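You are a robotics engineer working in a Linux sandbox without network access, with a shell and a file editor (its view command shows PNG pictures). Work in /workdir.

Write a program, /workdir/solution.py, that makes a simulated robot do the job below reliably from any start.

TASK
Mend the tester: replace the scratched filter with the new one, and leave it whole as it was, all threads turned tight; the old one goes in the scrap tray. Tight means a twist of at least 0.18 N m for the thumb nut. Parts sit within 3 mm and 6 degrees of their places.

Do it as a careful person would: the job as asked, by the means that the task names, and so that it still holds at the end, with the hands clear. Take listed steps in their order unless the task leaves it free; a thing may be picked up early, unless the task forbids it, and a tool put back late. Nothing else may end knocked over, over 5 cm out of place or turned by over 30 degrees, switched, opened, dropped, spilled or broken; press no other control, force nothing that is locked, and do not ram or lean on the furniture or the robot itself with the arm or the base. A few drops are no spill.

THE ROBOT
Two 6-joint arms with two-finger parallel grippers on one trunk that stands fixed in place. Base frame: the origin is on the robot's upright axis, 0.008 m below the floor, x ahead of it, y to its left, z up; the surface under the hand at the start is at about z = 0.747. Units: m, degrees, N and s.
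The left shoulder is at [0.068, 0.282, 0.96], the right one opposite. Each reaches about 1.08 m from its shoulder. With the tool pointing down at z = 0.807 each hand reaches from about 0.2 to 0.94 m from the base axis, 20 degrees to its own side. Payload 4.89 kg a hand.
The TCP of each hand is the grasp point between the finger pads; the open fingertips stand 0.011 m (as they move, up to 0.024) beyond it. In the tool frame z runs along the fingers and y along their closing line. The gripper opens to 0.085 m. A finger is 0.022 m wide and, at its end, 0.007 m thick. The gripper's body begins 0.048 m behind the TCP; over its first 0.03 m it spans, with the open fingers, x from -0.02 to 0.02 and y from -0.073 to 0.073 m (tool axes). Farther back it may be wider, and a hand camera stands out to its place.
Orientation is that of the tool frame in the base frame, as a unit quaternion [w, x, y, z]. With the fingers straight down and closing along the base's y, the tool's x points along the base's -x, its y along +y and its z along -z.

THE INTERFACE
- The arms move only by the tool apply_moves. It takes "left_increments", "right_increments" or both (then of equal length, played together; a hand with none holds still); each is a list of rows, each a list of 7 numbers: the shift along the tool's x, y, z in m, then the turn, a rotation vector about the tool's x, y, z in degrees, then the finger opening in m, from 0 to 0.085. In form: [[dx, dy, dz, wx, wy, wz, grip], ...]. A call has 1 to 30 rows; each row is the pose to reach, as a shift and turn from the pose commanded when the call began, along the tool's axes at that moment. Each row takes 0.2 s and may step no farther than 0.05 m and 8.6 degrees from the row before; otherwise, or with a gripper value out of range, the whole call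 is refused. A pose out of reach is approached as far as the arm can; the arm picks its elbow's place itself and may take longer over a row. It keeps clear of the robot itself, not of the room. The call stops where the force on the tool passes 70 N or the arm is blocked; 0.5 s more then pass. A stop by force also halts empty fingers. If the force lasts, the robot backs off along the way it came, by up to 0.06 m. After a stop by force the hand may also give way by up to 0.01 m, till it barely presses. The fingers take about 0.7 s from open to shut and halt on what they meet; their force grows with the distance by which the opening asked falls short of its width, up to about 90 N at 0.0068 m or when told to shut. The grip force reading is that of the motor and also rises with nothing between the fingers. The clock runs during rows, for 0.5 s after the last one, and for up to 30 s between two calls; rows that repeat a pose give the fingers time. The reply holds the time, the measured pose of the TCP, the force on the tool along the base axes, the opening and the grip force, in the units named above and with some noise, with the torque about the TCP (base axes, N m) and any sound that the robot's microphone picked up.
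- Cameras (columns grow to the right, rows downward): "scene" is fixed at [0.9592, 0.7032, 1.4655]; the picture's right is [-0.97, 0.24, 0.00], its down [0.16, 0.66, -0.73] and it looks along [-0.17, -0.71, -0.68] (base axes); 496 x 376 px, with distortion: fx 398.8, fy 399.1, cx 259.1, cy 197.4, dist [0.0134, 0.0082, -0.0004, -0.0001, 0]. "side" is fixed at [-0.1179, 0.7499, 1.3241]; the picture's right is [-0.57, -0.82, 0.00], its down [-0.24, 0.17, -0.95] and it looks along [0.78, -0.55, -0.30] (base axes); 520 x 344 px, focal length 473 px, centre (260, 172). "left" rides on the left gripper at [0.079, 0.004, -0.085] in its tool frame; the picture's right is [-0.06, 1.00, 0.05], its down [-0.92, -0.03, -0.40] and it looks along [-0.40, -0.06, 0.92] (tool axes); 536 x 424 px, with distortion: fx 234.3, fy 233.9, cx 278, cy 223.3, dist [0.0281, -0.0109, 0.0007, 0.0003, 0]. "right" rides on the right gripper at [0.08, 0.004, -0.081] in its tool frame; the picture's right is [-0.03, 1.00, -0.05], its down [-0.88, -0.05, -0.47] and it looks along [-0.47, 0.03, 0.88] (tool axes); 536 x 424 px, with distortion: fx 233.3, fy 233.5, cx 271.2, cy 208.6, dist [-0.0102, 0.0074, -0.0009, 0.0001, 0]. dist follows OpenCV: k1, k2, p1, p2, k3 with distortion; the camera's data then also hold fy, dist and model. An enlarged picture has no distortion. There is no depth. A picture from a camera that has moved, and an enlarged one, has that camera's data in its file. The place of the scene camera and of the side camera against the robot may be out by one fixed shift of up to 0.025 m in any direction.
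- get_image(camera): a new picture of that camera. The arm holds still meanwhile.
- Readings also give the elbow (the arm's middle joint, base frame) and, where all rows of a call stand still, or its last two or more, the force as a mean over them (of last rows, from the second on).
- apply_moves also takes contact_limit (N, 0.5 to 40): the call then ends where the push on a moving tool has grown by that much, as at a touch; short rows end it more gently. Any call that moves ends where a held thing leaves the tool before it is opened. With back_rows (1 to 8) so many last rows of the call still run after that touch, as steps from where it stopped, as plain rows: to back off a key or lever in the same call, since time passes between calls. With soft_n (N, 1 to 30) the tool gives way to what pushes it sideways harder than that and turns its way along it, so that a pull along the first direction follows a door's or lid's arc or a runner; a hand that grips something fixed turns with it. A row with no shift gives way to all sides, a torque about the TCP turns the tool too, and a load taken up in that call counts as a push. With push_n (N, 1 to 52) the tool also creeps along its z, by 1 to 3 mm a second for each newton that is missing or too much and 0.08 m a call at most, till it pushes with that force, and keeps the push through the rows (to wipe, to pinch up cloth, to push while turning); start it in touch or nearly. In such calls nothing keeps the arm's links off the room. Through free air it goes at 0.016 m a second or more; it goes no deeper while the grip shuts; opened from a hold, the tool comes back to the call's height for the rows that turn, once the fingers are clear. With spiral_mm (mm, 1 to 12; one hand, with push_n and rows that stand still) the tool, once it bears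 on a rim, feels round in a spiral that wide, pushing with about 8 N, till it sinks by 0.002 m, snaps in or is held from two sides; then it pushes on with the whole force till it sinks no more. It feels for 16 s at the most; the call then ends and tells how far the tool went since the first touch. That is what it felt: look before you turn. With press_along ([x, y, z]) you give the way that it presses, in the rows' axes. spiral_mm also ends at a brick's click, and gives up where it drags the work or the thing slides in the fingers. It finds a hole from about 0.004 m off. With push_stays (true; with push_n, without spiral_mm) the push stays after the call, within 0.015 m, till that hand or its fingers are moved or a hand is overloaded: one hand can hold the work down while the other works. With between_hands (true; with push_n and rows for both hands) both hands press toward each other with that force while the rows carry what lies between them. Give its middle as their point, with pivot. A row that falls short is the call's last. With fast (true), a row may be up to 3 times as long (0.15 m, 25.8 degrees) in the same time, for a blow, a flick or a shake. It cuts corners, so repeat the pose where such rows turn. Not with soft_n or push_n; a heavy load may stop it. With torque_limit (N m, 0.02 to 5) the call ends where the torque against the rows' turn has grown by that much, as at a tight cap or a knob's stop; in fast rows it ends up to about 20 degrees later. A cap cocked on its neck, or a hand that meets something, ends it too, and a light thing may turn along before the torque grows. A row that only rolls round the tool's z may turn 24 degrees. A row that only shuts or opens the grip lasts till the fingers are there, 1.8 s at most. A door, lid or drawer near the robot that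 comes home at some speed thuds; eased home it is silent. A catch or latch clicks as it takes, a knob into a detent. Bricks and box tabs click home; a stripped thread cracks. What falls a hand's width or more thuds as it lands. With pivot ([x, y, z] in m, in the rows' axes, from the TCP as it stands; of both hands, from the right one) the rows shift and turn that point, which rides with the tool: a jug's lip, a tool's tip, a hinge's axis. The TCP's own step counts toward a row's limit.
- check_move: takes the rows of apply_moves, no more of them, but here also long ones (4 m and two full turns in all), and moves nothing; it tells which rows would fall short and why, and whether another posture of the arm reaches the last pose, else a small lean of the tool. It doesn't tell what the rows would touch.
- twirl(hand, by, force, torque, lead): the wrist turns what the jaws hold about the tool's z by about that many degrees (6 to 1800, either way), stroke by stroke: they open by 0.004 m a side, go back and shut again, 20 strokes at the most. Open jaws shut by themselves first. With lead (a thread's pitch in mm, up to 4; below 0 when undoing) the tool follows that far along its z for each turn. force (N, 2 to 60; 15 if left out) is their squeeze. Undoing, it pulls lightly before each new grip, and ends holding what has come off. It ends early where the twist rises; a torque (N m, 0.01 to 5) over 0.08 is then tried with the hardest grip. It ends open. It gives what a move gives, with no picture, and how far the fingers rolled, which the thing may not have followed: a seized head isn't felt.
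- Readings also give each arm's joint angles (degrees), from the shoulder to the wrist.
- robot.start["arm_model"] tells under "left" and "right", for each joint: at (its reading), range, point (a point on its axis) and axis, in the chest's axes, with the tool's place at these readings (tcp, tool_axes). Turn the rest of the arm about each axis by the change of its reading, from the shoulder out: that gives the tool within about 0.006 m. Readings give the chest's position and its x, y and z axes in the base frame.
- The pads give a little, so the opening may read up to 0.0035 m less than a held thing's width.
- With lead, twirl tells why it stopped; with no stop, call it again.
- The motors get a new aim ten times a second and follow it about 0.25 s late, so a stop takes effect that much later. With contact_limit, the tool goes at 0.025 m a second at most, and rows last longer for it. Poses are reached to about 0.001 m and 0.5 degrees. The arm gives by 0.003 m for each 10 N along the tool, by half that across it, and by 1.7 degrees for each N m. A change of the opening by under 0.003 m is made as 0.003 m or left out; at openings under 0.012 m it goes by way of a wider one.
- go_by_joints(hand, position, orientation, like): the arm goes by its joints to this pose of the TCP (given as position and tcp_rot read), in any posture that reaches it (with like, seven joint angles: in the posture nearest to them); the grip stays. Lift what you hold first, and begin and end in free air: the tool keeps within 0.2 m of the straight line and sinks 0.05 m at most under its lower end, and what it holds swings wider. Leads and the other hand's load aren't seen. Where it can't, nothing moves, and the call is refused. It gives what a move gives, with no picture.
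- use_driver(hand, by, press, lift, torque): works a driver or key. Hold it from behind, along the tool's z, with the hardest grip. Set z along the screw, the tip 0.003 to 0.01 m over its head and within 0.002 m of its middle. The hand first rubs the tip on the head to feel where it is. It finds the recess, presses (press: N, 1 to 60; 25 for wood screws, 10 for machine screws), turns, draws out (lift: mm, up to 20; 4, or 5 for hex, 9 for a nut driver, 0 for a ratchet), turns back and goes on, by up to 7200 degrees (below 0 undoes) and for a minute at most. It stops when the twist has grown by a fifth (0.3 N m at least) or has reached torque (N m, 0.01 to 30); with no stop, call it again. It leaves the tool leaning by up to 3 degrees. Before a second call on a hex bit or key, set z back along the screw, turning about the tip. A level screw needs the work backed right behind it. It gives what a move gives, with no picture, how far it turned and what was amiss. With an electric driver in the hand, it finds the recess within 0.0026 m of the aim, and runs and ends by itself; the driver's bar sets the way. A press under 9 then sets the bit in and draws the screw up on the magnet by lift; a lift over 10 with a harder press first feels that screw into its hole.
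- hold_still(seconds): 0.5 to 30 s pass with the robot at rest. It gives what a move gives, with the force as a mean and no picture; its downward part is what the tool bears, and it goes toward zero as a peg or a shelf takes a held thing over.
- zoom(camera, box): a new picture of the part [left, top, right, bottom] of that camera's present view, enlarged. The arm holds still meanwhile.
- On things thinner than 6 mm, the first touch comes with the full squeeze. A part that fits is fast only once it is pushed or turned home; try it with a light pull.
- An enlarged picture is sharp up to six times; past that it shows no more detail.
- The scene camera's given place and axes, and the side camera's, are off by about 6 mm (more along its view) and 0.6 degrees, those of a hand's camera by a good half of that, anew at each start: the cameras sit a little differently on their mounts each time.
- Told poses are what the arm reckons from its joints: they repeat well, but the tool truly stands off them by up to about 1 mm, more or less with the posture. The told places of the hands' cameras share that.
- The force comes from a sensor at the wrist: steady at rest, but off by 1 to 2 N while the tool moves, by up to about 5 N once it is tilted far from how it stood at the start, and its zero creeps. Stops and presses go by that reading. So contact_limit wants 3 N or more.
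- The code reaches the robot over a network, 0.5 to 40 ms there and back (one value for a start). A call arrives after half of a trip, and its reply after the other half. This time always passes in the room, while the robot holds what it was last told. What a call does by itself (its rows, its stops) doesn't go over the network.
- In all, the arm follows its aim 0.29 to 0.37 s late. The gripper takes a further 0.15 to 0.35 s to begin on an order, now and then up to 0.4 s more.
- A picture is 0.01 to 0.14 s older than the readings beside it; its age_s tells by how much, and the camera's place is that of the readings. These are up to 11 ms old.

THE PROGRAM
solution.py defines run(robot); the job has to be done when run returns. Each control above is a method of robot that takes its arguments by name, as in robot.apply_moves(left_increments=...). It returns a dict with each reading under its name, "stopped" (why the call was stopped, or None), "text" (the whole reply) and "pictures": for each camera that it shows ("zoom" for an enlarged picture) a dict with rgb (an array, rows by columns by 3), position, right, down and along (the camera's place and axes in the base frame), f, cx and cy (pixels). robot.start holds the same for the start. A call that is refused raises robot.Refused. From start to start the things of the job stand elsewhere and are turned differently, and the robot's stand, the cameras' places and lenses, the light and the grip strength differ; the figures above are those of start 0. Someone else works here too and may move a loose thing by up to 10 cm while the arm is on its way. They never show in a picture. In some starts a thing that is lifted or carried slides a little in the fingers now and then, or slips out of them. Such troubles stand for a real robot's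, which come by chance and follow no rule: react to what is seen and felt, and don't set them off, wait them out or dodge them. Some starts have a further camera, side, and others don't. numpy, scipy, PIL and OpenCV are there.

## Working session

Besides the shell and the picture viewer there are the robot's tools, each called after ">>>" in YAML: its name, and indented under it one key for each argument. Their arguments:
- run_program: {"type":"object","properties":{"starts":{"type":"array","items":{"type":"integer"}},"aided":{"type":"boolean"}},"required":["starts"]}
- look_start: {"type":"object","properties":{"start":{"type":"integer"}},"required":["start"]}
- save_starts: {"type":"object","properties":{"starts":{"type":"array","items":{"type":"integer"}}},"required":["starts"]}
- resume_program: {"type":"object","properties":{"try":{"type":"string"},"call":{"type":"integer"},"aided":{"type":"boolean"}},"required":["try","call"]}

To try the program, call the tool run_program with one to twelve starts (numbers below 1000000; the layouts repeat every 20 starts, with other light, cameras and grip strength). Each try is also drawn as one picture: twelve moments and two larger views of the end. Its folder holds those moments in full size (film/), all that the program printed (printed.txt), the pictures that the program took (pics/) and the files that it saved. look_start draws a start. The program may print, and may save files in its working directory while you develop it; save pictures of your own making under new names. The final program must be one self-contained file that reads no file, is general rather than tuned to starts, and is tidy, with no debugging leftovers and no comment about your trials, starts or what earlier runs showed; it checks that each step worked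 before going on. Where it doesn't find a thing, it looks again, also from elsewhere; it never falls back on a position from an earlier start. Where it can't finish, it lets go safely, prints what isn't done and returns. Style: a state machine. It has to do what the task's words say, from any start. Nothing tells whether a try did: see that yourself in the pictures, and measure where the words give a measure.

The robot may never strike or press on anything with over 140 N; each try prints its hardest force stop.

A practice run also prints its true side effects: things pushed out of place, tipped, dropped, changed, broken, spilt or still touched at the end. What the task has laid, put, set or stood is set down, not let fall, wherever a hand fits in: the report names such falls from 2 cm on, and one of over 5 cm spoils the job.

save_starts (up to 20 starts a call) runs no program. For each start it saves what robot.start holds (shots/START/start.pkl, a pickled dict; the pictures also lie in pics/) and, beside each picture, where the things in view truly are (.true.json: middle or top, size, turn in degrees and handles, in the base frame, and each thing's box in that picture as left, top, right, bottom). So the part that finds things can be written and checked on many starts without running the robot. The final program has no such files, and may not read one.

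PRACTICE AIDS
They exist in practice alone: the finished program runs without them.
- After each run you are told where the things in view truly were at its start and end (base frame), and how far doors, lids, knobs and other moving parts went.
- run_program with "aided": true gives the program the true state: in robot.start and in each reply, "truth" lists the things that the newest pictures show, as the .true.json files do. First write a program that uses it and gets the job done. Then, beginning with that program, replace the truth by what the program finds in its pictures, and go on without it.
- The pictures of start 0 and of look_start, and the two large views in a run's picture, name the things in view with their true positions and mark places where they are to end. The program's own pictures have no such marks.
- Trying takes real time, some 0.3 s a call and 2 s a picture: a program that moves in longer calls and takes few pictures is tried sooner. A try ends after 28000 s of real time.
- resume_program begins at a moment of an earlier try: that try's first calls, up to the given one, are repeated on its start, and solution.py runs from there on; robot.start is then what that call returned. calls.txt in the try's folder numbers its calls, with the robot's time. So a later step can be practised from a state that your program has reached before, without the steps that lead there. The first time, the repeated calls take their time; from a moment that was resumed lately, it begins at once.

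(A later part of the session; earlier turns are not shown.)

```bash
cd /workdir && cat src/e_bench.py src/f_plan.py
```

```text
# ---------------------------------------------------------------- the bench

@dataclass(eq=False)
class Part(Body):
    """A part of the tester; its measures are in mm."""
    seat: tuple = ()       # its place on the base
    tips: tuple = ()       # heights over its foot at which the fingertips may take it, the best first
    mounted: bool = True

    @property
    def width(self):
        solid = self.shape.solids[0]
        return 2 * (solid.b or solid.a) * self.mm

    def holds(self, pitch):
        """Its poses in the tool's frame, for a hand that leans by so many degrees about the closing line."""
        for tips in self.tips:
            for roll in (0,) if self.shape.round else (0, 180):
                R = hand_axes(roll) @ turn([0, pitch, 0])
                height = tips * self.mm + 11 * MM * abs(np.sin(np.radians(pitch)))
                yield Pose(UP * height - R[:, 2] * fingertip(self.width), R).inverse()


class Bench:
    """Where everything is, as far as the robot knows."""

    def __init__(self, board):
        def pair(name, shape, z, tips):
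            return [Part(name, shape, Pose(), seat=(x, 0, z), tips=tips) for x in (-STUD, STUD)]

        self.board = board
        self.base = Body("tester base", BASE, board.pose)
        self.tray = Body("scrap tray", TRAY, board.pose)
        self.nuts = pair("thumb nut", NUT, NUT_SEAT, (2.5,))
        self.tubes = pair("spacer tube", TUBE, TUBE_SEAT, (21.0,))
        self.bridge = Part("eyepiece bridge", BRIDGE, Pose(), seat=(0, 0, BRIDGE_SEAT), tips=(-5.0, 1.5))
        self.stage = Part("stage plate", STAGE, Pose(), seat=(0, 0, STAGE_SEAT), tips=(-5.0, 1.5))
        self.old = Part("scratched filter", OLD_FILTER, Pose(), seat=(0, 0, POCKET_FLOOR), tips=(3.0, 5.2))
        self.new = replace(self.old, name="new filter", shape=NEW_FILTER, pose=board.pose, mounted=False)
        self.stack = [*self.nuts, self.bridge, *self.tubes, self.stage]     # in the order in which they come off
        self.parts = [*self.stack, self.old, self.new]
        self.lost, self.scrap = [self.new, self.tray], []
        self.set_tester(board.pose, board.scale)

    @property
    def floor(self):
        return self.base.pose.p[2]

    def height(self, mm):
        """The level that lies so many of the kit's mm over the mat."""
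        return self.floor + mm * self.base.mm

    def tester(self):
        return [self.base] + [part for part in self.parts if part.mounted]

    def loose(self):
        return [thing for thing in [self.tray, *self.parts] if thing not in self.tester() + self.lost + self.scrap]

    def things(self, *but):
        return [thing for thing in self.tester() + self.loose() if thing not in but]

    def seat(self, part):
        return self.base.pose @ Pose(np.array(part.seat) * self.base.mm)

    def set_tester(self, pose, scale):
        """Set the tester's pose and the kit's size, with the mounted parts right on their seats."""
        self.base.pose = pose
        for thing in [self.base, *self.parts]:
            thing.scale = scale
        for part in self.tester()[1:]:
            part.pose = self.seat(part)

    def move_tester(self, motion):
        for thing in self.tester():
            thing.pose = motion @ thing.pose

    def fit_tester(self, views, capture, size=0.0, camera=0.0):
        """Fit the tester's place to the views and, as far as asked, its level and size and the camera's mount."""
        bodies, origin = self.tester(), self.base.pose.p

        def build(x):
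            R = turn(UP * x[3])
            return ([replace(body, pose=Pose(origin + x[:3] + R @ (body.pose.p - origin) * (1 + x[4]), R @ body.pose.R),
                             scale=body.scale * (1 + x[4])) for body in bodies], Pose(x[5:8], turn(x[8:])))

        spread = np.r_[2 * capture, 2 * capture, size * 6 * MM, 3.0, size * 0.03, [camera * 4 * MM] * 3, [camera * 0.4] * 3]
        moved, mount = build(fit(build, spread, views, self.things(*bodies), capture))
        for body, fitted in zip(bodies, moved):
            body.pose, body.scale = fitted.pose, fitted.scale
        return mount

    def tester_match(self, views):
        """How well the tester, as it is thought to stand, fits the views."""
        matches = [judge(body, views, self.things(body)) for body in self.tester() if not body.shape.round]
        return sum(match.edges * match.seen for match in matches) / max(sum(match.seen for match in matches), 0.2)

    def seek_tester(self, views, shifts, size=0.0):
        """Look for the tester at these shifts from where it is thought to be."""
        start, scale, found = self.base.pose, self.base.scale, []
        for motion in rate(self.tester(), views, shifts, np.arange(-90, 90, 5), 5 * MM):
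            self.set_tester(motion @ start, scale)
            self.fit_tester(views, 6 * MM, size)
            found.append((self.tester_match(views), self.base.pose, self.base.scale))
        score, pose, scale = max(found + [(0.3, start, scale)], key=lambda entry: entry[0])
        note("seek_tester", [(round(f[0], 2), f[1].p.round(3)) for f in found])
        self.set_tester(pose, scale)
        return score > 0.3

    def settle(self, thing, views, capture):
        """The best fit of a resting thing near where it is thought to be."""
        spread = [2 * capture, 2 * capture, 0, 0, 0, 0 if thing.shape.round and thing.pose.tilt < 1 else 5.0]
        return refine(thing, views, [other for other in self.things() if other.pose is not thing.pose], spread, capture)

    def seek(self, thing, views, centre, radius):
        """Look for a lost thing within a radius; returns whether it was found."""
        others, matches = self.things(), []
        body = thing.at(level([*centre[:2], self.floor], thing.pose.yaw))
        yaws = [0] if thing.shape.round else np.arange(-90, 90, 5)
        slop = (2.5 if thing.shape.round else 5) * MM
        for motion in rate([body], views, disc(radius, 1.3 * slop), yaws, slop, keep=6):
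            match = self.settle(body.at(motion @ body.pose), views, 1.5 * slop)
            if min(other.distance(match.body.middle) for other in others) > 6 * MM:
                matches.append(match)
        note("seek", thing.name, [(m.body.pose.p.round(3), round(m.edges, 2), round(m.paint, 2), round(float(m.seen), 2)) for m in matches])
        matches = [match for match in matches if match.good]
        if matches:
            thing.pose = max(matches, key=lambda match: match.score).body.pose
            self.lost.remove(thing)
        return bool(matches)

    def track(self, view, but=None):
        """Check the loose things that the view should show, and look for those that have gone."""
        for thing in self.loose():
            if thing is but or view.pixels_per_metre(thing.middle) < 600:
                continue
            match = self.settle(thing, [view], 2 * MM)
            note("track", thing.name, ((match.body.pose.p - thing.pose.p) * 1e3).round(1), round(match.edges, 2), round(match.paint, 2), round(match.seen, 2))
            if match.seen > 0.6 and match.edges < (0.3 if match.paint > 0.4 else 0.55):
                self.lost.append(thing)
            elif match.seen > 0.5 and match.good and view.pixels_per_metre(thing.middle) > 1100:
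                thing.pose = match.body.pose
        for thing in list(self.lost):
            self.seek(thing, [view], thing.pose.p, 0.14)

    def obstacles(self, *but):
        """All that the hand must keep off: the things, the table, and the leaflet that leans behind the board."""
        board = self.board.pose
        away = board @ level((0, 0, 0), 0 if board.R[:, 1] @ board.p > 0 else 180)
        foot = np.array([0, MAT_WIDTH + 8, -BOARD_THICKNESS]) * self.board.mm
        return [*self.things(*but), self.board, Body("table", TABLE, board, self.board.scale),
                Body("leaflet", LEAFLET, away @ Pose(foot, turn([-30, 0, 0])))]


def find_board(views):
    """The green work board; its rails tell which way round it lies."""
    mat = Body("work board", MAT, level([0.75, 0.0, 0.752]), 0.96)
    matches = []
    for motion in rate([mat], views, disc(0.45, 0.02), np.arange(-180, 0, 4), 0.014, keep=2):
        for flip in (0, 180):
            def build(x, pose=motion @ mat.pose @ level((0, 0, 0), flip)):
                return [Body(mat.name, BOARD, level(pose.p + x[:3], pose.yaw + x[3]), mat.scale + x[4])], Pose()

            board = build(fit(build, [0.02, 0.02, 6 * MM, 3.0, 0.03], views, [], 0.016))[0][0]
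            matches.append(judge(board, views, []))
    note("boards", [(m.body.pose.p.round(3), round(m.body.pose.yaw), round(m.edges, 2), round(m.paint, 2)) for m in matches])
    return max(matches, key=lambda match: match.score, default=Match(mat))


# ---------------------------------------------------------------- planning

GAP = 4 * MM          # between an open finger and the part
SQUEEZE = 4 * MM      # by which the opening asked falls short of the part's width


class Goal(Enum):
    BENCH = auto()
    TRAY = auto()
    SEAT = auto()


@dataclass
class Plan:
    """One transfer: the hand, its hold on the part, its pose to pick it up, and where the part goes."""
    hand: Hand
    hold: Pose
    pick: Pose
    goal: Goal
    target: Pose


def gaps(mover, obstacles):
    """The distances from a body to each solid of the obstacles."""
    hull, found = mover.place(mover.shape.hull), []
    for obstacle in obstacles:
        points = obstacle.local(hull)
        for solid in obstacle.shape.solids:
            gap = solid.distance(points).min() * obstacle.mm
            if gap < 0.03 and solid.a < 100:
                gap = min(gap, mover.distance(obstacle.place(solid.hull)).min())
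            found.append(gap)
    return np.array(found)


class Planner:
    """Finds hand poses, parking places and paths that keep clear of things."""

    def __init__(self, bench):
        self.bench = bench

    def headroom(self, pose, on_tester):
        """How far a part has to rise from this pose to be free."""
        return self.bench.height(STUD_TOP) + 6 * MM - pose.p[2] if on_tester else 0.03

    def stance(self, hand, part, pose, hold, on_tester, play=0.0):
        """The roomiest hand pose that holds the part at this pose, or None; it may be let go so much higher."""
        obstacles = self.bench.obstacles(part)
        shape = hand_shape(round((part.width + 2 * GAP) / MM))
        options = []
        for twin in range(0, 360, 15) if part.shape.round else (0,):
            tool = pose @ level((0, 0, 0), twin) @ hold.inverse()
            if hand.reaches(tool) and hand.reaches(tool.raised(self.headroom(pose, on_tester)), spare=0.0):
                options.append((0.15 * (hand.posture(tool)[0] / 180) ** 2, tool))
        best, least = None, np.inf
        for cost, tool in sorted(options, key=lambda option: option[0]):
            room = gaps(Body("hand", shape, tool.raised(play)), obstacles)
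            cost += (ramp(room, 0.02, 0.0) ** 2).sum()
            if room.min() > 0 and cost < least:
                best, least = tool, cost
        return best

    def rail_places(self):
        board = self.bench.board
        return [board.pose @ level(np.array([np.mean(RAILS) - out, side - 4, RAIL_HEIGHT]) * board.mm, flip)
                for out in (0, 18) for side in (-50, 50) for flip in (0, 180)]

    def parking(self, part):
        """Free places for a part, the best first: plates on the rails, else on the mat, else before the board."""
        bench, board = self.bench, self.bench.board
        others = bench.things(part)
        if not part.shape.round:
            yield from (pose for pose in self.rail_places() if gaps(part.at(pose), others).min() > 0.012)
        others += [bench.stage.at(pose) for pose in self.rail_places()[::2]]
        others.append(replace(board, shape=Shape(BOARD.solids[1:])))
        half = np.abs(part.shape.hull[:, :2]).max(0) + 8
        front = -1 if board.pose.R[:, 1] @ board.pose.p > 0 else 1
        rows = [(y, 0.0) for y in np.linspace(-1, 1, 15) * (MAT_WIDTH - half[1])]
        rows.append((front * (MAT_WIDTH + half[1] + 25), -BOARD_THICKNESS))
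        spots = board.place([(x, y, z) for x in np.linspace(-1, 1, 45) * (MAT_LENGTH - half[0] - 40) for y, z in rows])
        outline = lifted(part.shape.solids[0].outline(20.0)[0], 6) * part.mm @ board.pose.R.T
        room = np.min([other.distance(spots[:, None] + outline).min(1) for other in others], axis=0)
        cost = (np.linalg.norm(spots - bench.base.pose.p, axis=1) + 0.5 * spots[:, 0] + 5 * np.maximum(0.05 - room, 0)
                + 0.2 * (spots[:, 2] < board.pose.p[2] - 5 * MM) + np.where(room > 0.02, 0, np.inf))
        while cost.min() < np.inf:
            spot = spots[np.argmin(cost)]
            cost[np.linalg.norm(spots - spot, axis=1) < 0.03] = np.inf
            yield Pose(spot, board.pose.R)

    def targets(self, part, goal):
        tray = self.bench.tray
        if goal is Goal.BENCH:
            return self.parking(part)
        return [self.bench.seat(part) if goal is Goal.SEAT else tray.pose.raised(TRAY_FLOOR * tray.mm)]

    def transfers(self, hands, part, start, mounted, goal):
        """The ways to take the part from a pose to the goal in one go, the best first."""
        for pitch in (0, 9, -9, 18, -18, 27, -27):
            for hand in hands:
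                for hold in part.holds(pitch):
                    pick = self.stance(hand, part, start, hold, mounted)
                    for target in self.targets(part, goal) if pick else ():
                        if self.stance(hand, part, target, hold, goal is Goal.SEAT, play=2 * MM):
                            yield Plan(hand, hold, pick, goal, target)
            if part.shape is NUT and (mounted or goal is Goal.SEAT):
                return

    def plan(self, hands, part, goal):
        """A transfer to the goal or, failing that, to a place on the bench from which there is one."""
        for plan in self.transfers(hands, part, part.pose, part.mounted, goal):
            return plan
        for plan in islice(self.transfers(hands, part, part.pose, part.mounted, Goal.BENCH), 40):
            if next(self.transfers(hands, part, plan.target, False, goal), None):
                return plan
        raise Trouble(f"no hand can get at the {part.name}")

    def route(self, hand, goal):
        """The corners of the lowest clear way to the goal: up, across and down."""
        obstacles, start = self.bench.obstacles(hand.load), hand.pose

        def room(pose):
            return np.min([gaps(body, obstacles) for body in hand.bodies(pose)], axis=0)

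        wanted = np.clip(np.minimum(room(start), room(goal)) - 1 * MM, 8 * MM, 18 * MM)
        top = self.bench.floor + 0.3
        for z in [*np.arange(min(start.p[2], goal.p[2]), top, 0.02), top]:
            one, two = (pose if pose.p[2] >= z else hand.within_reach(pose.at_height(z)) for pose in (start, goal))
            if all((room(pose) > wanted).all() for pose in hand.line(one, two, 0.02, 12.0)):
                break
        return [pose for pose in (one, two) if pose is not start and pose is not goal] + [goal]
```

```bash
cd /workdir && cat src/g_job.py; cat dev/build.py dev/hook.py
```

```text
# ---------------------------------------------------------------- the job

PITCH = 1.25 * MM
TOUCH = 4.0           # N
TIGHT = 0.3           # N m


class State(Enum):
    SURVEY = auto()
    CHOOSE = auto()
    SEARCH = auto()
    APPROACH = auto()
    GRASP = auto()
    UNSCREW = auto()
    LIFT = auto()
    CARRY = auto()
    SET_DOWN = auto()
    INSERT = auto()
    SCREW = auto()
    RELEASE = auto()
    RECOVER = auto()
    FINISH = auto()
    END = auto()


class Job:
    """The state machine; each state has a method of its name, which returns the next state."""

    def __init__(self, robot):
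        self.link = Link(robot)
        self.hands = [Hand(self.link, side) for side in ("left", "right")]     # the working one first
        self.bench = self.planner = None
        self.part = self.goal = self.plan = None
        self.tries = 0
        self.troubles = 0

    @property
    def hand(self):
        return self.hands[0]

    def run(self, state=State.SURVEY):
        while state is not State.END:
            note("STATE", state.name, self.part and self.part.name, self)
            try:
                state = getattr(self, state.name.lower())()
            except Trouble as trouble:
                print(f"{state.name.lower()}: {trouble}")
                note("TROUBLE", trouble)
                self.troubles += 1
                state = State.END

    # ------------------------------------------------------------ helpers

    def travel(self, goal):
        for corner in self.planner.route(self.hand, goal):
            stopped = self.hand.move(corner, step=0.025 if self.hand.load else 0.035, rest=2 * (corner is goal))
            if stopped:
                raise Trouble(f"stopped on the way: {stopped}")

    def hover(self, pose, height):
        """Go over the pose, with the fingertips or the load's foot at this level."""
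        hand = self.hand
        lowest = min(body.place(body.shape.hull)[:, 2].min() for body in hand.bodies(pose))
        self.travel(hand.within_reach(pose.raised(height - lowest), 1 * MM))

    def look_at(self, *bodies):
        return self.hand.look(np.vstack([body.place(body.shape.hull) for body in bodies]))

    def take_hand(self, hand):
        if hand is not self.hand:
            self.travel(self.hand.home)
            self.hands.reverse()
        if not hand.calibrated:
            self.calibrate()

    def calibrate(self, size=0.0):
        """Learn how the camera sits on the hand, from views all round the tester."""
        hand, bench, views = self.hand, self.bench, []
        above = Pose(bench.base.pose.p, FINGERS_DOWN).at_height(bench.height(STUD_TOP))
        for roll, shift in ((100, (0.01, 0, 0.06)), (0, (-0.08, 0.11, 0.1)), (0, (-0.08, -0.11, 0.1)), (-100, (0.01, 0, 0.06))):
            direction = hand.arm_bearing(above)[0] + roll
            self.travel(hand.within_reach(Pose(level(above.p, direction)(shift), hand_axes(direction)), 8 * MM))
            views.append(self.look_at(*bench.tester()))
        mount = bench.fit_tester(views, 6 * MM, size, camera=1.0)
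        for view in views:
            view.camera = view.camera @ mount
        note("calibrated", hand.side, (mount.p * 1e3).round(1), turn_vector(mount.R).round(2), bench.tester_match(views), bench.base.scale)
        if bench.tester_match(views) < 0.45:
            raise Trouble("the tester is not where it seemed to be")
        hand.mount, hand.calibrated = hand.mount @ mount, True

    def touch_eyepiece(self):
        """Feel how high the tester truly stands, which the camera alone cannot tell."""
        hand, bench = self.hand, self.bench
        direction = hand.arm_bearing(hand.pose)[0]
        rim = bench.bridge.place(UP * BRIDGE.height) - 22.7 * bench.bridge.mm * heading(direction)
        contact = Pose(rim + UP * fingertip(0.0), hand_axes(direction))
        hand.grip(0.0)
        self.travel(contact.raised(0.012))
        if not hand.move(contact.raised(-0.012), step=1 * MM, contact_limit=3.0):
            raise Trouble("the eyepiece was not felt")
        error = UP * (hand.pose.p - contact.p)[2]
        note("touch", error)
        bench.move_tester(Pose(error))
        hand.mount = hand.mount @ Pose(error @ (hand.pose @ hand.bracket).R)
        hand.move(contact.raised(0.03))

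    def check_tester(self):
        """Measure the tester's place from where the hand is; returns the view."""
        bench = self.bench
        view = self.look_at(*bench.tester())
        before = bench.base.pose
        bench.fit_tester([view], 2.5 * MM)
        note("tester", ((bench.base.pose.p - before.p) * 1e3).round(2), round(bench.base.pose.yaw - before.yaw, 2), round(bench.tester_match([view]), 2))
        if bench.tester_match([view]) < 0.4:
            raise Trouble("the tester is not where it was")
        return view

    def measure_hold(self):
        """See how the part sits between the fingers, where it may have slid along the pads or turned on them."""
        hand, part = self.hand, self.part
        tool = hand.pose
        part.pose = tool @ hand.hold
        views = [self.look_at(part, part.at(part.pose.moved(6 * MM * tool.R[:, 2])))]

        def build(x):
            return [part.at(tool @ Pose(x[:3], turn(x[3:])) @ hand.hold)], Pose()

        match = judge(build(fit(build, [4 * MM, 0.2 * MM, 4 * MM, 0, 5, 0], views, [], 4 * MM))[0][0], views, [])
        hold = tool.inverse() @ match.body.pose
        note("hold", part.name, ((hold.p - hand.hold.p) * 1e3).round(2), turn_vector(hold.R @ hand.hold.R.T).round(2), round(match.edges, 2), round(match.paint, 2), round(match.seen, 2))
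        hand.hold, part.pose = hold, match.body.pose

    def clasp(self):
        self.hand.grip(self.part.width - SQUEEZE)
        if not -3 * MM < self.hand.width - self.part.width < 2 * MM:
            raise Trouble(f"the {self.part.name} is not between the fingers")

    def unclasp(self):
        self.hand.grip(self.part.width + 2 * GAP)

    def sweep(self, sense):
        """How far the wrist can still roll clockwise (sense 1) or back (-1)."""
        return sense * Arm.ROLL_LIMIT + self.hand.posture(self.hand.aim)[0]

    def caught(self):
        """Whether the thread holds the nut against a light pull."""
        hand = self.hand
        hand.push(-1.8 * MM)
        pull = self.idle - hand.feel()[2]
        note("pull", pull)
        if pull > 2.0:
            hand.push(1.8 * MM)
        return pull > 2.0

    def work_loose(self):
        """Twist and rock the filter out of its pocket, in which it may sit tight."""
        hand = self.hand
        for k in range(6):
            hand.play([[0, 0, -0.5 * MM, 0, 0, 0]] * 3)
        up, across = UP @ hand.aim.R, self.bench.base.pose.R[:, 1] @ hand.aim.R
        middle = hand.hold.p
        rows = []
        for row, phase in enumerate(np.linspace(0, 6 * np.pi, 25)[1:]):
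            twist = 8 * np.sin(phase) * up
            rows.append(np.r_[middle - turn(twist) @ middle + 0.15 * MM * (row + 1) * up, twist])
        hand.play(rows)
        note("loose", self.idle - hand.feel()[2], REC.things("tester base"))

    # ------------------------------------------------------------ states

    def survey(self):
        views = [hand.first_view for hand in self.hands]
        board = find_board(views).body.pose
        views = []
        for hand in self.hands:
            spot = board.p + 0.17 * hand.sign * np.sign(board.R[1, 0]) * board.R[:, 0] + [-0.05, 0, 0.3]
            hand.move(hand.within_reach(Pose(spot, FINGERS_DOWN), 0.02), rest=2)
            views.append(hand.look())
        board = find_board(views)
        bench = self.bench = Bench(board.body)
        self.planner = Planner(bench)
        shifts = disc(0.36, 7 * MM)
        if not board.good or not bench.seek_tester(views, shifts[np.abs(shifts @ bench.board.pose.R[:, 1]) < 0.14], size=1.0):
            raise Trouble("the tester was not found")
        work = [bench.seat(nut).p + 0.05 * UP for nut in bench.nuts] + [bench.board.place([np.mean(RAILS), 0, 50])]
        sights = dict(zip(self.hands, views))
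        self.hands.sort(key=lambda hand: -min(hand.slack(Pose(point, FINGERS_DOWN)) for point in work))
        self.hands[1].move(self.hands[1].home)
        self.calibrate(size=1.0)
        self.touch_eyepiece()
        sights[self.hand].camera = sights[self.hand].told @ self.hand.mount
        board = replace(bench.board, pose=bench.board.pose.at_height(bench.floor), scale=bench.base.scale)
        bench.board = refine(board, views, bench.things(), [0.01, 0.01, 0, 0, 0, 2], 6 * MM).body
        for thing in (bench.tray, bench.new):
            bench.seek(thing, views, bench.board.pose.p, 0.4)
        return State.CHOOSE

    def choose(self):
        bench = self.bench
        if bench.lost:
            return State.SEARCH
        if not bench.scrap:
            steps = [(part, Goal.BENCH) for part in bench.stack if part.mounted] + [(bench.old, Goal.TRAY)]
        else:
            steps = [(part, Goal.SEAT) for part in [bench.new, *reversed(bench.stack)] if not part.mounted]
        if not steps:
            return State.FINISH
        self.part, self.goal = steps[0]
        return State.APPROACH

    def search(self):
        bench = self.bench
        for x in (200, 100, 0, -200):
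            self.travel(self.hand.within_reach(Pose(bench.board.place([x, 0, 0]) + [-0.03, 0, 0.26], FINGERS_DOWN), 0.02))
            view = self.hand.look()
            for thing in list(bench.lost):
                bench.seek(thing, [view], bench.board.pose.p, 0.4)
            if not bench.lost:
                return State.CHOOSE
        raise Trouble("not found")

    def approach(self):
        bench, part = self.bench, self.part
        self.tries += 1
        if self.tries > 5:
            raise Trouble('loop')
        self.take_hand(self.planner.plan(self.hands, part, self.goal).hand)
        plan = self.plan = self.planner.plan(self.hands, part, self.goal)
        planned = part.pose
        self.hand.opening = Arm.OPEN
        self.hover(plan.pick, bench.height(STUD_TOP) + 0.025 if part.mounted else part.place(UP * part.shape.height)[2] + 0.035)
        bench.track(self.hand.look())
        if bench.lost:
            return State.SEARCH
        if part.mounted:
            self.check_tester()
            spread = [0.4 * MM, 0.4 * MM, 3 * MM * (part.shape is NUT), 0, 0, 0 if part.shape.round else 0.5]
            match = refine(part, [self.look_at(part)], bench.things(part), spread)
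        else:
            match = bench.settle(part, [self.look_at(part)], 3 * MM)
        note("part", ((match.body.pose.p - part.pose.p) * 1e3).round(2), round(match.edges, 2), round(match.paint, 2), round(match.seen, 2))
        if not match.good:
            raise Trouble(f"the {part.name} is not where it was")
        part.pose = match.body.pose
        if norm(part.pose.p - planned.p) > 6 * MM or abs(wrap(part.pose.yaw - planned.yaw)) > 5:
            return State.APPROACH
        plan.pick = part.pose @ planned.inverse() @ plan.pick
        return State.GRASP

    def grasp(self):
        hand, part, pick = self.hand, self.part, self.plan.pick
        self.unclasp()
        clear = self.bench.height(STUD_TOP + 3) if part.mounted else part.place(UP * part.shape.height)[2]
        hand.move(hand.within_reach(pick.at_height(clear + fingertip(hand.width) + 4 * MM), 0.0), step=0.015)
        if hand.move(pick, step=5 * MM, contact_limit=TOUCH):
            raise Trouble(f"the fingers met something on the way to the {part.name}")
        self.idle = hand.feel()[2]
        self.clasp()
        hand.load, hand.hold = part, self.plan.hold
        self.measure_hold()
        return State.UNSCREW if part.mounted and part.shape is NUT else State.LIFT

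    def unscrew(self):
        hand = self.hand
        for _ in range(20):
            sweep = self.sweep(-1)
            hand.roll(sweep, sweep / 360 * PITCH)
            left = self.bench.height(STUD_TOP) - (hand.pose @ hand.hold).p[2]
            note("left", left, REC.things("thumb nut"), REC.things("tester base"))
            if left < 8 * MM and not self.caught():
                return State.LIFT
            self.unclasp()
            hand.roll(self.sweep(1))
            self.clasp()
        raise Trouble("the nut does not come off")

    def lift(self):
        hand, part = self.hand, self.part
        if part.mounted and part.seat[2] == POCKET_FLOOR:
            self.work_loose()
        rise = self.planner.headroom(hand.pose @ hand.hold, part.mounted)
        stopped = hand.move(hand.aim.raised(rise), step=5 * MM, contact_limit=7.0)
        if stopped:
            raise Trouble(f"the {part.name} did not come up: {stopped}")
        part.mounted = False
        return State.CARRY

    def carry(self):
        hand, part, plan, bench = self.hand, self.part, self.plan, self.bench
        on_tester = plan.goal is Goal.SEAT
        place = self.planner.stance(hand, part, plan.target, hand.hold, on_tester, play=2 * MM)
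        if on_tester and part.shape is NUT:
            place = Pose(place.p, hand_axes(hand.arm_bearing(place)[0] + Arm.ROLL_LIMIT - 3))
        self.hover(place, bench.height(STUD_TOP) + 0.012 if on_tester else plan.target.p[2] + 0.035)
        bench.track(hand.look(), part)
        target = place @ hand.hold
        self.measure_hold()
        self.place = target @ hand.hold.inverse()
        return State.INSERT if on_tester else State.SET_DOWN

    def set_down(self):
        hand = self.hand
        hand.move(self.place.raised(0.03), step=0.015)
        if hand.move(self.place.raised(4 * MM), step=5 * MM, contact_limit=TOUCH):
            raise Trouble("something is in the way")
        hand.move(self.place.raised(-4 * MM), step=1 * MM, contact_limit=3.0)
        note("down", (hand.pose.p - self.place.p) * 1e3)
        return State.RELEASE

    def insert(self):
        hand, part, bench = self.hand, self.part, self.bench
        if not part.shape.round:
            across = bench.base.pose.R[:, 1]
            self.travel(hand.pose.moved(-0.075 * across * np.sign(across @ hand.pose.p)))
        self.check_tester()
        place = bench.seat(part) @ self.plan.target.inverse() @ self.place
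        over = place.raised(self.planner.headroom(bench.seat(part), True) - 2 * MM)
        hand.move(over, step=0.015, rest=2)
        self.look_at(part.at(hand.pose @ hand.hold), part.at(hand.pose.raised(-0.02) @ hand.hold))
        self.idle = hand.feel()[2]
        stopped = hand.move(over.raised(-0.011), step=1 * MM, contact_limit=3.0)
        note("entered", (hand.pose.p - over.p) * 1e3)
        if part.shape is NUT:
            return State.SCREW
        if stopped or hand.move(place.raised(7 * MM), step=5 * MM, contact_limit=6.0):
            raise Trouble("it does not go on")
        hand.move(place.raised(-3 * MM), step=1 * MM, contact_limit=TOUCH)
        note("down", (hand.pose.p - place.p) * 1e3)
        for k in range(4):
            if (hand.pose.p - place.p)[2] > 0.8 * MM:
                hand.push(1 * MM)
                note("down", (hand.pose.p - place.p) * 1e3)
        hand.move(hand.aim.at_height(hand.pose.p[2]))
        part.mounted = True
        return State.RELEASE

    def screw(self):
        hand, nut, bench = self.hand, self.part, self.bench
        seat = bench.seat(nut)
        twist = lambda: hand.reading("ft_torque")[2]
        zero = twist()
        hand.push(0.7 * MM)
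        for _ in range(24):
            nut.pose = seat.at_height((hand.pose @ hand.hold).p[2])
            view = self.look_at(nut)
            match = refine(nut.at(seat.at_height(nut.pose.p[2])), [view], [], [0.1 * MM, 1 * MM, 2 * MM, 0, 0, 0], 2 * MM)
            left = match.body.pose.p[2] - seat.p[2]
            note("left", round(left * 1e3, 2), round(((hand.pose @ hand.hold).p[2] - seat.p[2]) * 1e3, 2), round(match.edges, 2), REC.things("thumb nut"), REC.things("tester base"))
            free = (left - 1.0 * MM) / PITCH * 360
            sweep = min(self.sweep(1), free if free > 40 else 120)
            if hand.roll(sweep, sweep / 360 * PITCH, step=23.5 if free > 40 else 4.0, torque_limit=0.1):
                break
            if self.sweep(1) < 20:
                self.unclasp()
                hand.roll(self.sweep(-1))
                self.clasp()
        else:
            raise Trouble("the nut does not go on")
        note(REC.things("thumb nut"), REC.things("tester base"))
        self.unclasp()
        hand.roll(self.sweep(1) - Arm.ROLL_LIMIT)
        hand.grip(nut.width - 8 * MM)
        hand.push(6 * MM)
        for _ in range(30):
            hand.roll(2.0)
            note(REC.things("thumb nut"), REC.things("tester base"))
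            if twist() - zero > TIGHT:
                break
        hand.roll(-0.5)
        hand.push(-6 * MM)
        nut.mounted = True
        return State.RELEASE

    def release(self):
        hand, part = self.hand, self.part
        part.pose = level((hand.pose @ hand.hold).p, (hand.pose @ hand.hold).yaw).at_height(self.plan.target.p[2])
        self.unclasp()
        hand.load = None
        self.tries = 0
        if self.plan.goal is Goal.TRAY:
            self.bench.scrap.append(part)
        clear = self.bench.height(STUD_TOP + 3) if part.mounted else part.place(UP * part.shape.height)[2] + 0.015
        hand.move(hand.aim.at_height(clear + fingertip(hand.width) + 0.01), step=0.02)
        return State.CHOOSE

    def finish(self):
        self.travel(self.hand.home)
        return State.END


def run(robot):
    Job(robot).run()
"""build.py [final] | [exp=FILE] [resume=RUN:CALL[:STATE]]"""
import sys,glob,re,pickle,base64,zlib
src=''.join(open(f).read() for f in sorted(glob.glob('/workdir/src/[a-z]_*.py')))
A=dict(a.split('=') if '=' in a else (a,1) for a in sys.argv[1:])
if 'final' in A: src=re.sub(r'(?m)^ *note\(.*\n','',src)
else:
    if 'exp' in A: src+='\n'+open(A['exp']).read()
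    if 'resume' in A:
        run,n,*st=A['resume'].split(':'); S=[]
        with open(f'/workdir/runs/{run}/snap.pkl','rb') as f:
            while True:
                try: S.append(pickle.load(f))
                except EOFError: break
        s=[s for s in S if s[0]==int(n)][0]
        first=sorted(glob.glob('/workdir/runs/*_'+run.split('_')[1]+'/rec.pkl'))
        start=[o for o in (pickle.load(open(f,'rb'))[2] for f in first) if 'arm_model' in o and o['clock']==0][-1]
        start['pictures']={k:v for k,v in start['pictures'].items() if k in('left','right')}
        src+='\nRESUME=%r\n'%base64.b64encode(zlib.compress(pickle.dumps((s[0],st[0] if st else s[1],s[2],start)))); print('resume',s[:2])
    src+=open('/workdir/dev/hook.py').read()
open('/workdir/solution.py','w').write(src); compile(src,'solution.py','exec'); print(len(src.splitlines()),'lines')

# ======== development wrapper ========
import pickle as _pk, time as _tm, traceback as _tb, io as _io, base64 as _b64, zlib as _z
np.set_printoptions(suppress=True,linewidth=250,precision=4,legacy='1.25')
_LOG=open('log.txt','w'); _SNAP=open('snap.pkl','wb')
class _P(_pk.Pickler):
    def persistent_id(s,o):
        if isinstance(o,Link): return ('link',)
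        if isinstance(o,View): return ('view',)
        if isinstance(o,type) and globals().get(o.__name__) is o: return ('g',o.__name__)
        if isinstance(o,Shape):
            for k,v in globals().items():
                if v is o: return ('g',k)
def _restore(data,link):
    class U(_pk.Unpickler):
        def persistent_load(s,p): return link if p[0]=='link' else None if p[0]=='view' else globals()[p[1]]
    return U(_io.BytesIO(data)).load()
def _brief(x):
    if isinstance(x,list) and x and isinstance(x[0],dict): return [(t.get('centre',t.get('top')),t.get('yaw'),t.get('tilt')) for t in x]
    return x
def note(*a):
    if a[0]=='STATE':
        job=a[-1]; b=_io.BytesIO(); _P(b).dump(job); _pk.dump((REC.n,a[1],b.getvalue()),_SNAP); _SNAP.flush(); a=a[:-1]+(f'@{REC.n}',)
        if REC.truth and job.part and a[1] in('GRASP','CHOOSE','RECOVER','SET_DOWN','INSERT'):
            ts=REC.things(job.part.name)
            if ts:
                t=min(ts,key=lambda t:norm(job.part.middle-t['centre'])); a+=('err',((job.part.middle-t['centre'])*1e3).round(1),'tilt',t['tilt'])
    print(*map(_brief,a),file=_LOG,flush=True)
class _Rec:
    def __init__(s,robot):
        s._r=robot; s.start=robot.start; s.Refused=robot.Refused; s.n=0; s.truth=robot.start.get('truth')
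        s.f=open('rec.pkl','wb'); s._dump('start',{},robot.start); s.t0=_tm.time()
    def _dump(s,name,kw,o):
        o=dict(o); o['n']=s.n; o.pop('text',None)
        if 'pictures' in o: o['pictures']={c:{**p,'rgb':cv2.imencode('.jpg',np.ascontiguousarray(p['rgb']),[cv2.IMWRITE_JPEG_QUALITY,96,cv2.IMWRITE_JPEG_SAMPLING_FACTOR,cv2.IMWRITE_JPEG_SAMPLING_FACTOR_444])[1]} for c,p in o['pictures'].items()}
        _pk.dump((name,kw,o),s.f); s.f.flush()
    def things(s,name): return [t for t in (s.truth or []) if t['name']==name]
    def __getattr__(s,name):
        def f(**kw):
            if s.n>1100 or _tm.time()-s.t0>3000: raise RuntimeError('dev cap')
            try: o=getattr(s._r,name)(**kw)
            except s.Refused as e:
                s.n+=1; note('   REFUSED',name,e); s._dump(name,kw,{'refused':str(e)}); raise
            s.n+=1; s._dump(name,kw,o)
            if o.get('truth'): s.truth=o['truth']
            if name in('zoom','get_image'): note(f'   #{s.n} {name}',*kw.values()); return o
            h=kw.get('hand') or ('left' if 'left_increments' in kw else 'right')
            rows=kw.get(h+'_increments',[[0]*7]); r=rows[-1]
            ex={k:v for k,v in o.items() if not k.startswith(('left','right','chest','stopped ')) and k not in('text','pictures','truth','clock') and v is not None}
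            note(f"   #{s.n} t={o['clock']} {h[0]} n={len(rows)} [{r[0]*1e3:.1f} {r[1]*1e3:.1f} {r[2]*1e3:.1f}|{r[3]:.0f} {r[4]:.0f} {r[5]:.0f}|{r[6]*1e3:.1f}]",
                 *[f'{k[:4]}={v}' for k,v in kw.items() if 'incr' not in k],'%.1f %.1f %.1f'%tuple(np.array(o[h+'_position'])*1e3),'F',*o.get(h+'_mean force',o[h+'_contact_force']),'Tz',o[h+'_ft_torque'][2],'w',round(o[h+'_width']*1e3,1),o[h+'_gripper_force'],'j',round(o[h+'_joint angles'][6]),*[f'{k}:{str(v)[11:18]+str(v)[29:75] if k=="stopped" else str(v)[:60]}' for k,v in ex.items()])
            return o
        return f
_run=run
def run(robot):
    global REC
    REC=_Rec(robot)
    try:
        if 'RESUME' in globals():
            n,state,data,start=_pk.loads(_z.decompress(_b64.b64decode(RESUME))); REC.n=n
            for p in start['pictures'].values(): p['rgb']=cv2.imdecode(p['rgb'],1)
            REC.start={**start,**robot.start,'pictures':start['pictures']}; link=Link(REC); job=_restore(data,link)
            for h in job.hands: h.first_view=View(start['pictures'][h.side])
            fresh=Job(REC)
            for k,v in vars(fresh).items(): vars(job).setdefault(k,v)
            if 'experiment' in globals(): experiment(job)
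            else: job.run(State[state])
        else: _run(REC)
    except Exception:
        note(_tb.format_exc()); print(_tb.format_exc()[-600:])
    note('real time',round(_tm.time()-REC.t0),'cpu',round(_tm.process_time()))
```

```bash
cd /workdir && cat dev/exp3.py dev/env.py dev/show.py dev/ed.py; ls runs | tail -30; nproc
```

```text
_rng=np.random.default_rng()
def _carry(self):
    hand,part,plan,bench=self.hand,self.part,self.plan,self.bench
    place=self.planner.stance(hand,part,plan.target,hand.hold,plan.goal is Goal.SEAT,play=2*MM)
    if part is bench.new: place=place.raised(0.09)
    route=self.planner.route(hand,place.raised(0.035))
    if len(route)>2: hand.move(route[0]); route=route[1:]
    path=hand.line(hand.aim,route[0],0.025)
    k=int(_rng.integers(1,max(2,min(len(path),22)-1)))
    rows=[]
    for i,p in enumerate(path[:k+3]):
        s=hand.aim.inverse()@p; rows.append([*map(float,np.r_[s.p,turn_vector(s.R)]),float(hand.opening if i<k else part.width+4*MM)])
    hand.link.call('apply_moves',**{hand.side+'_increments':rows}); hand.aim=hand.pose
    hand.load=None; hand.opening=0.085; part.pose=hand.pose@hand.hold; bench.scrap.append(part); self.tries=0
    note('STATE','DROPPED',part.name,self)
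    hand.move(hand.within_reach(hand.pose.at_height(max(hand.pose.p[2],bench.floor+0.2))),rest=5)
    seen=[]
    def around(point,zoom):
        b=bench.board.pose; out=b.R[:,1]*np.sign(b.R[:,1]@b.p)
        above=Pose(point,FINGERS_DOWN).at_height(bench.height(STUD_TOP))
        for roll,shift in ((100,(0.01,0,0.07)),(0,(-0.08,0.11,0.09)),(0,(-0.08,-0.11,0.09)),(-100,(0.01,0,0.07)))[::1 if zoom else -1]:
            d=hand.arm_bearing(above)[0]+roll; p=level(above.p,d)(shift); p=p-out*max((p-b.p)@out-0.03,0)
            hand.move(hand.within_reach(Pose(p,hand_axes(d)),8*MM),rest=2)
            hand.look(point+zoom*np.vstack([np.eye(3),-np.eye(3)]) if zoom else None); seen.extend(REC.things(part.name))
    around(part.pose.p,0)
    old=[q.middle for q in bench.parts if q is not part and q.name==part.name]
    ts=[t for t in seen if all(norm(o-t['centre'])>0.012 for o in old)]
    if ts:
        t=ts[-1]; note('DROP',part.name,'from',part.middle.round(3),'to',t['centre'],'h',round((t['centre'][2]-bench.floor)/bench.base.mm),'tilt',t['tilt'],'base',bench.base.local(np.array(t['centre'])).round(),'board',bench.board.local(np.array(t['centre'])).round(),REC.n)
        around(np.array(t['centre']),0.06 if part.shape.round else 0.1)
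        part.pose=Pose(np.array(t['centre'])-UP*part.shape.height/2*part.mm)
    else: note('DROP',part.name,'gone')
    return State.CHOOSE
def _choose(self):
    b=self.bench
    if b.lost: return State.SEARCH
    left=[p for p in b.parts if p not in b.scrap]
    if not left: return State.FINISH
    self.part=left[0]; self.goal=Goal.TRAY if self.part is b.old else Goal.SEAT if self.part is b.new else Goal.BENCH
    return State.APPROACH
def _loose(self):
    h=self.hand; part=self.part; pick=h.aim
    heel=np.array([-11*MM,0,fingertip(part.width)]); R=turn([0,11,0]); p=pick@Pose(heel-R@heel,R)
    h.move(p.raised(-1*MM),step=0.5*MM,rest=2); h.move(p.raised(8*MM),rest=2); h.move(pick.raised(0.012),rest=2)
Job.carry=_carry; Job.choose=_choose; Job.work_loose=_loose; Bench.track=lambda *a,**k:None
import glob,pickle,sys,json,time,os
exec(compile(''.join(open(f).read() for f in sorted(glob.glob('/workdir/src/[a-z]_*.py'))),'ALL','exec'))
open('/workdir/ALL','w').write(''.join(open(f).read() for f in sorted(glob.glob('/workdir/src/[a-z]_*.py'))))
np.set_printoptions(suppress=True,linewidth=200,precision=4)
def note(*a): print(*a)
def load(run):
    out=[]
    with open(f'/workdir/runs/{run}/rec.pkl','rb') as f:
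        while True:
            try: n,kw,o=pickle.load(f)
            except Exception: break
            out.append((n,kw,o))
    return out
def pic(o,c=None):
    p=dict(o['pictures'][c] if c else list(o['pictures'].values())[0])
    if p['rgb'].ndim<3: p['rgb']=cv2.imdecode(p['rgb'],1)
    return p
def toolpose(o,h):
    w,x,y,z=o[h+'_tcp_rot']; return Pose(o[h+'_position'],Rotation.from_quat([x,y,z,w]).as_matrix())
def draw(view,bodies,others=(),k=2,gamma=0.7,cols=[(255,0,255),(0,255,255),(255,255,0),(255,80,0)]):
    im=cv2.resize((255*(view.rgb/255)**gamma).astype(np.uint8),None,fx=k,fy=k,interpolation=cv2.INTER_CUBIC)
    for i,b in enumerate(bodies):
        P,_=view.edges_of(b,[x for x in list(bodies)+list(others)+view.near if x is not b])
        for u,v in (view.project(b.place(P))+0.5)*k-0.5: cv2.circle(im,(int(round(u*16)),int(round(v*16))),10 if k>1 else 1,cols[i%len(cols)],-1,cv2.LINE_AA if k>1 else 8,4)
    return im
def mont(ims,nc,name='/workdir/dev/a.png'):
    H=max(i.shape[0] for i in ims);W=max(i.shape[1] for i in ims)
    M=np.zeros((H*((len(ims)+nc-1)//nc),W*nc,3),np.uint8)
    for i,im in enumerate(ims): M[i//nc*H:i//nc*H+im.shape[0],i%nc*W:i%nc*W+im.shape[1]]=im
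    cv2.imwrite(name,M[...,::-1])
def layout(n):
    T={}
    for f in glob.glob(f'/workdir/shots/{n%20}/pics/*.true.json')+glob.glob(f'/workdir/shots/{n%20+20}/pics/*.true.json'):
        for t in json.load(open(f))['things']: T.setdefault(t['name'],t)
    return T
def startviews(n):
    s=pickle.load(open(f'/workdir/shots/{n}/start.pkl','rb'))
    return [View(s['pictures'][h],None,[Body('hand',Shape(hand_shape(85).solids[:-1]),toolpose(s,h),skin=-2)]) for h in('left','right')]
import io
class Run:
    def __init__(s,name):
        s.name=name; s.L=load(name); s.calls={}; R={}
        first=sorted(glob.glob('/workdir/runs/*_'+name.split('_')[1]+'/rec.pkl'))
        s.start=[o for o in (pickle.load(open(f,'rb'))[2] for f in first) if 'arm_model' in o and o['clock']==0][-1]; R=dict(s.start)
        for n,kw,o in s.L:
            R={**R,**o}; s.calls[o['n']]=(n,kw,R)
        s.S=[]
        with open(f'/workdir/runs/{name}/snap.pkl','rb') as f:
            while True:
                try: s.S.append(pickle.load(f))
                except Exception: break
    def job(s,n,before=False):
        e=([x for x in s.S if x[0]<n][-1:] if before else [x for x in s.S if x[0]>=n][:1]) or s.S[-1:]
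        class R: start=s.calls[n][2]
        link=Link(R)
        class U(pickle.Unpickler):
            def persistent_load(_,p): return link if p[0]=='link' else None if p[0]=='view' else globals()[p[1]]
        j=U(io.BytesIO(e[0][2])).load()
        for h in j.hands:
            h.first_view=View(pic(s.start,h.side))
            if h.load: h.load.pose=h.pose@h.hold
        return j
    def view(s,n,job=None):
        _,kw,o=s.calls[n]; j=job or s.job(n)
        return [h for h in j.hands if h.side==kw['camera']][0].view(pic(o))
    def pics(s): return [n for n,c in s.calls.items() if c[0] in('zoom','get_image')]
    def show(s,n,k=1,over=True,before=False):
        j=s.job(n,before); v=s.view(n,j); im=draw(v,j.bench.things()+[j.bench.board] if over and j.bench else [],k=k)
        cv2.putText(im,f'{s.name} #{n}',(4,14),0,0.45,(255,255,0)); return im
exec(open('/workdir/dev/env.py').read())
ims=[];nc=3;k=1;over=True
for a in sys.argv[1:]:
    if 'start' in a: r=Run(a)
    elif a[0]=='c': nc=int(a[1:])
    elif a[0]=='k': k=float(a[1:])
    elif a=='raw': over=False
    elif a=='over': over=True
    else: ims.append(r.show(int(a.rstrip('b')),k,over,a.endswith('b')))
mont(ims,min(nc,len(ims)))
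def edit(p,*pairs):
    p='/workdir/'+p; s=open(p).read()
    for a,b in pairs:
        if isinstance(a,tuple):
            i=s.index(a[0]); k=s.index(a[1],i+1) if a[1] else len(s); s=s[:i]+b+s[k:]
        else:
            assert a in s,(p,a); s=s.replace(a,b)
    open(p,'w').write(s)
005_start6
005_start8
007_start0
007_start4
007_start6
008_start6
009_start6
010_start0
010_start11
010_start13
010_start2
010_start4
010_start6
011_start13
011_start3
011_start4
011_start6
011_start7
011_start8
012_start3
013_start3
014_start3
015_start0
015_start1
015_start10
015_start12
015_start14
015_start15
015_start5
015_start9
2
```

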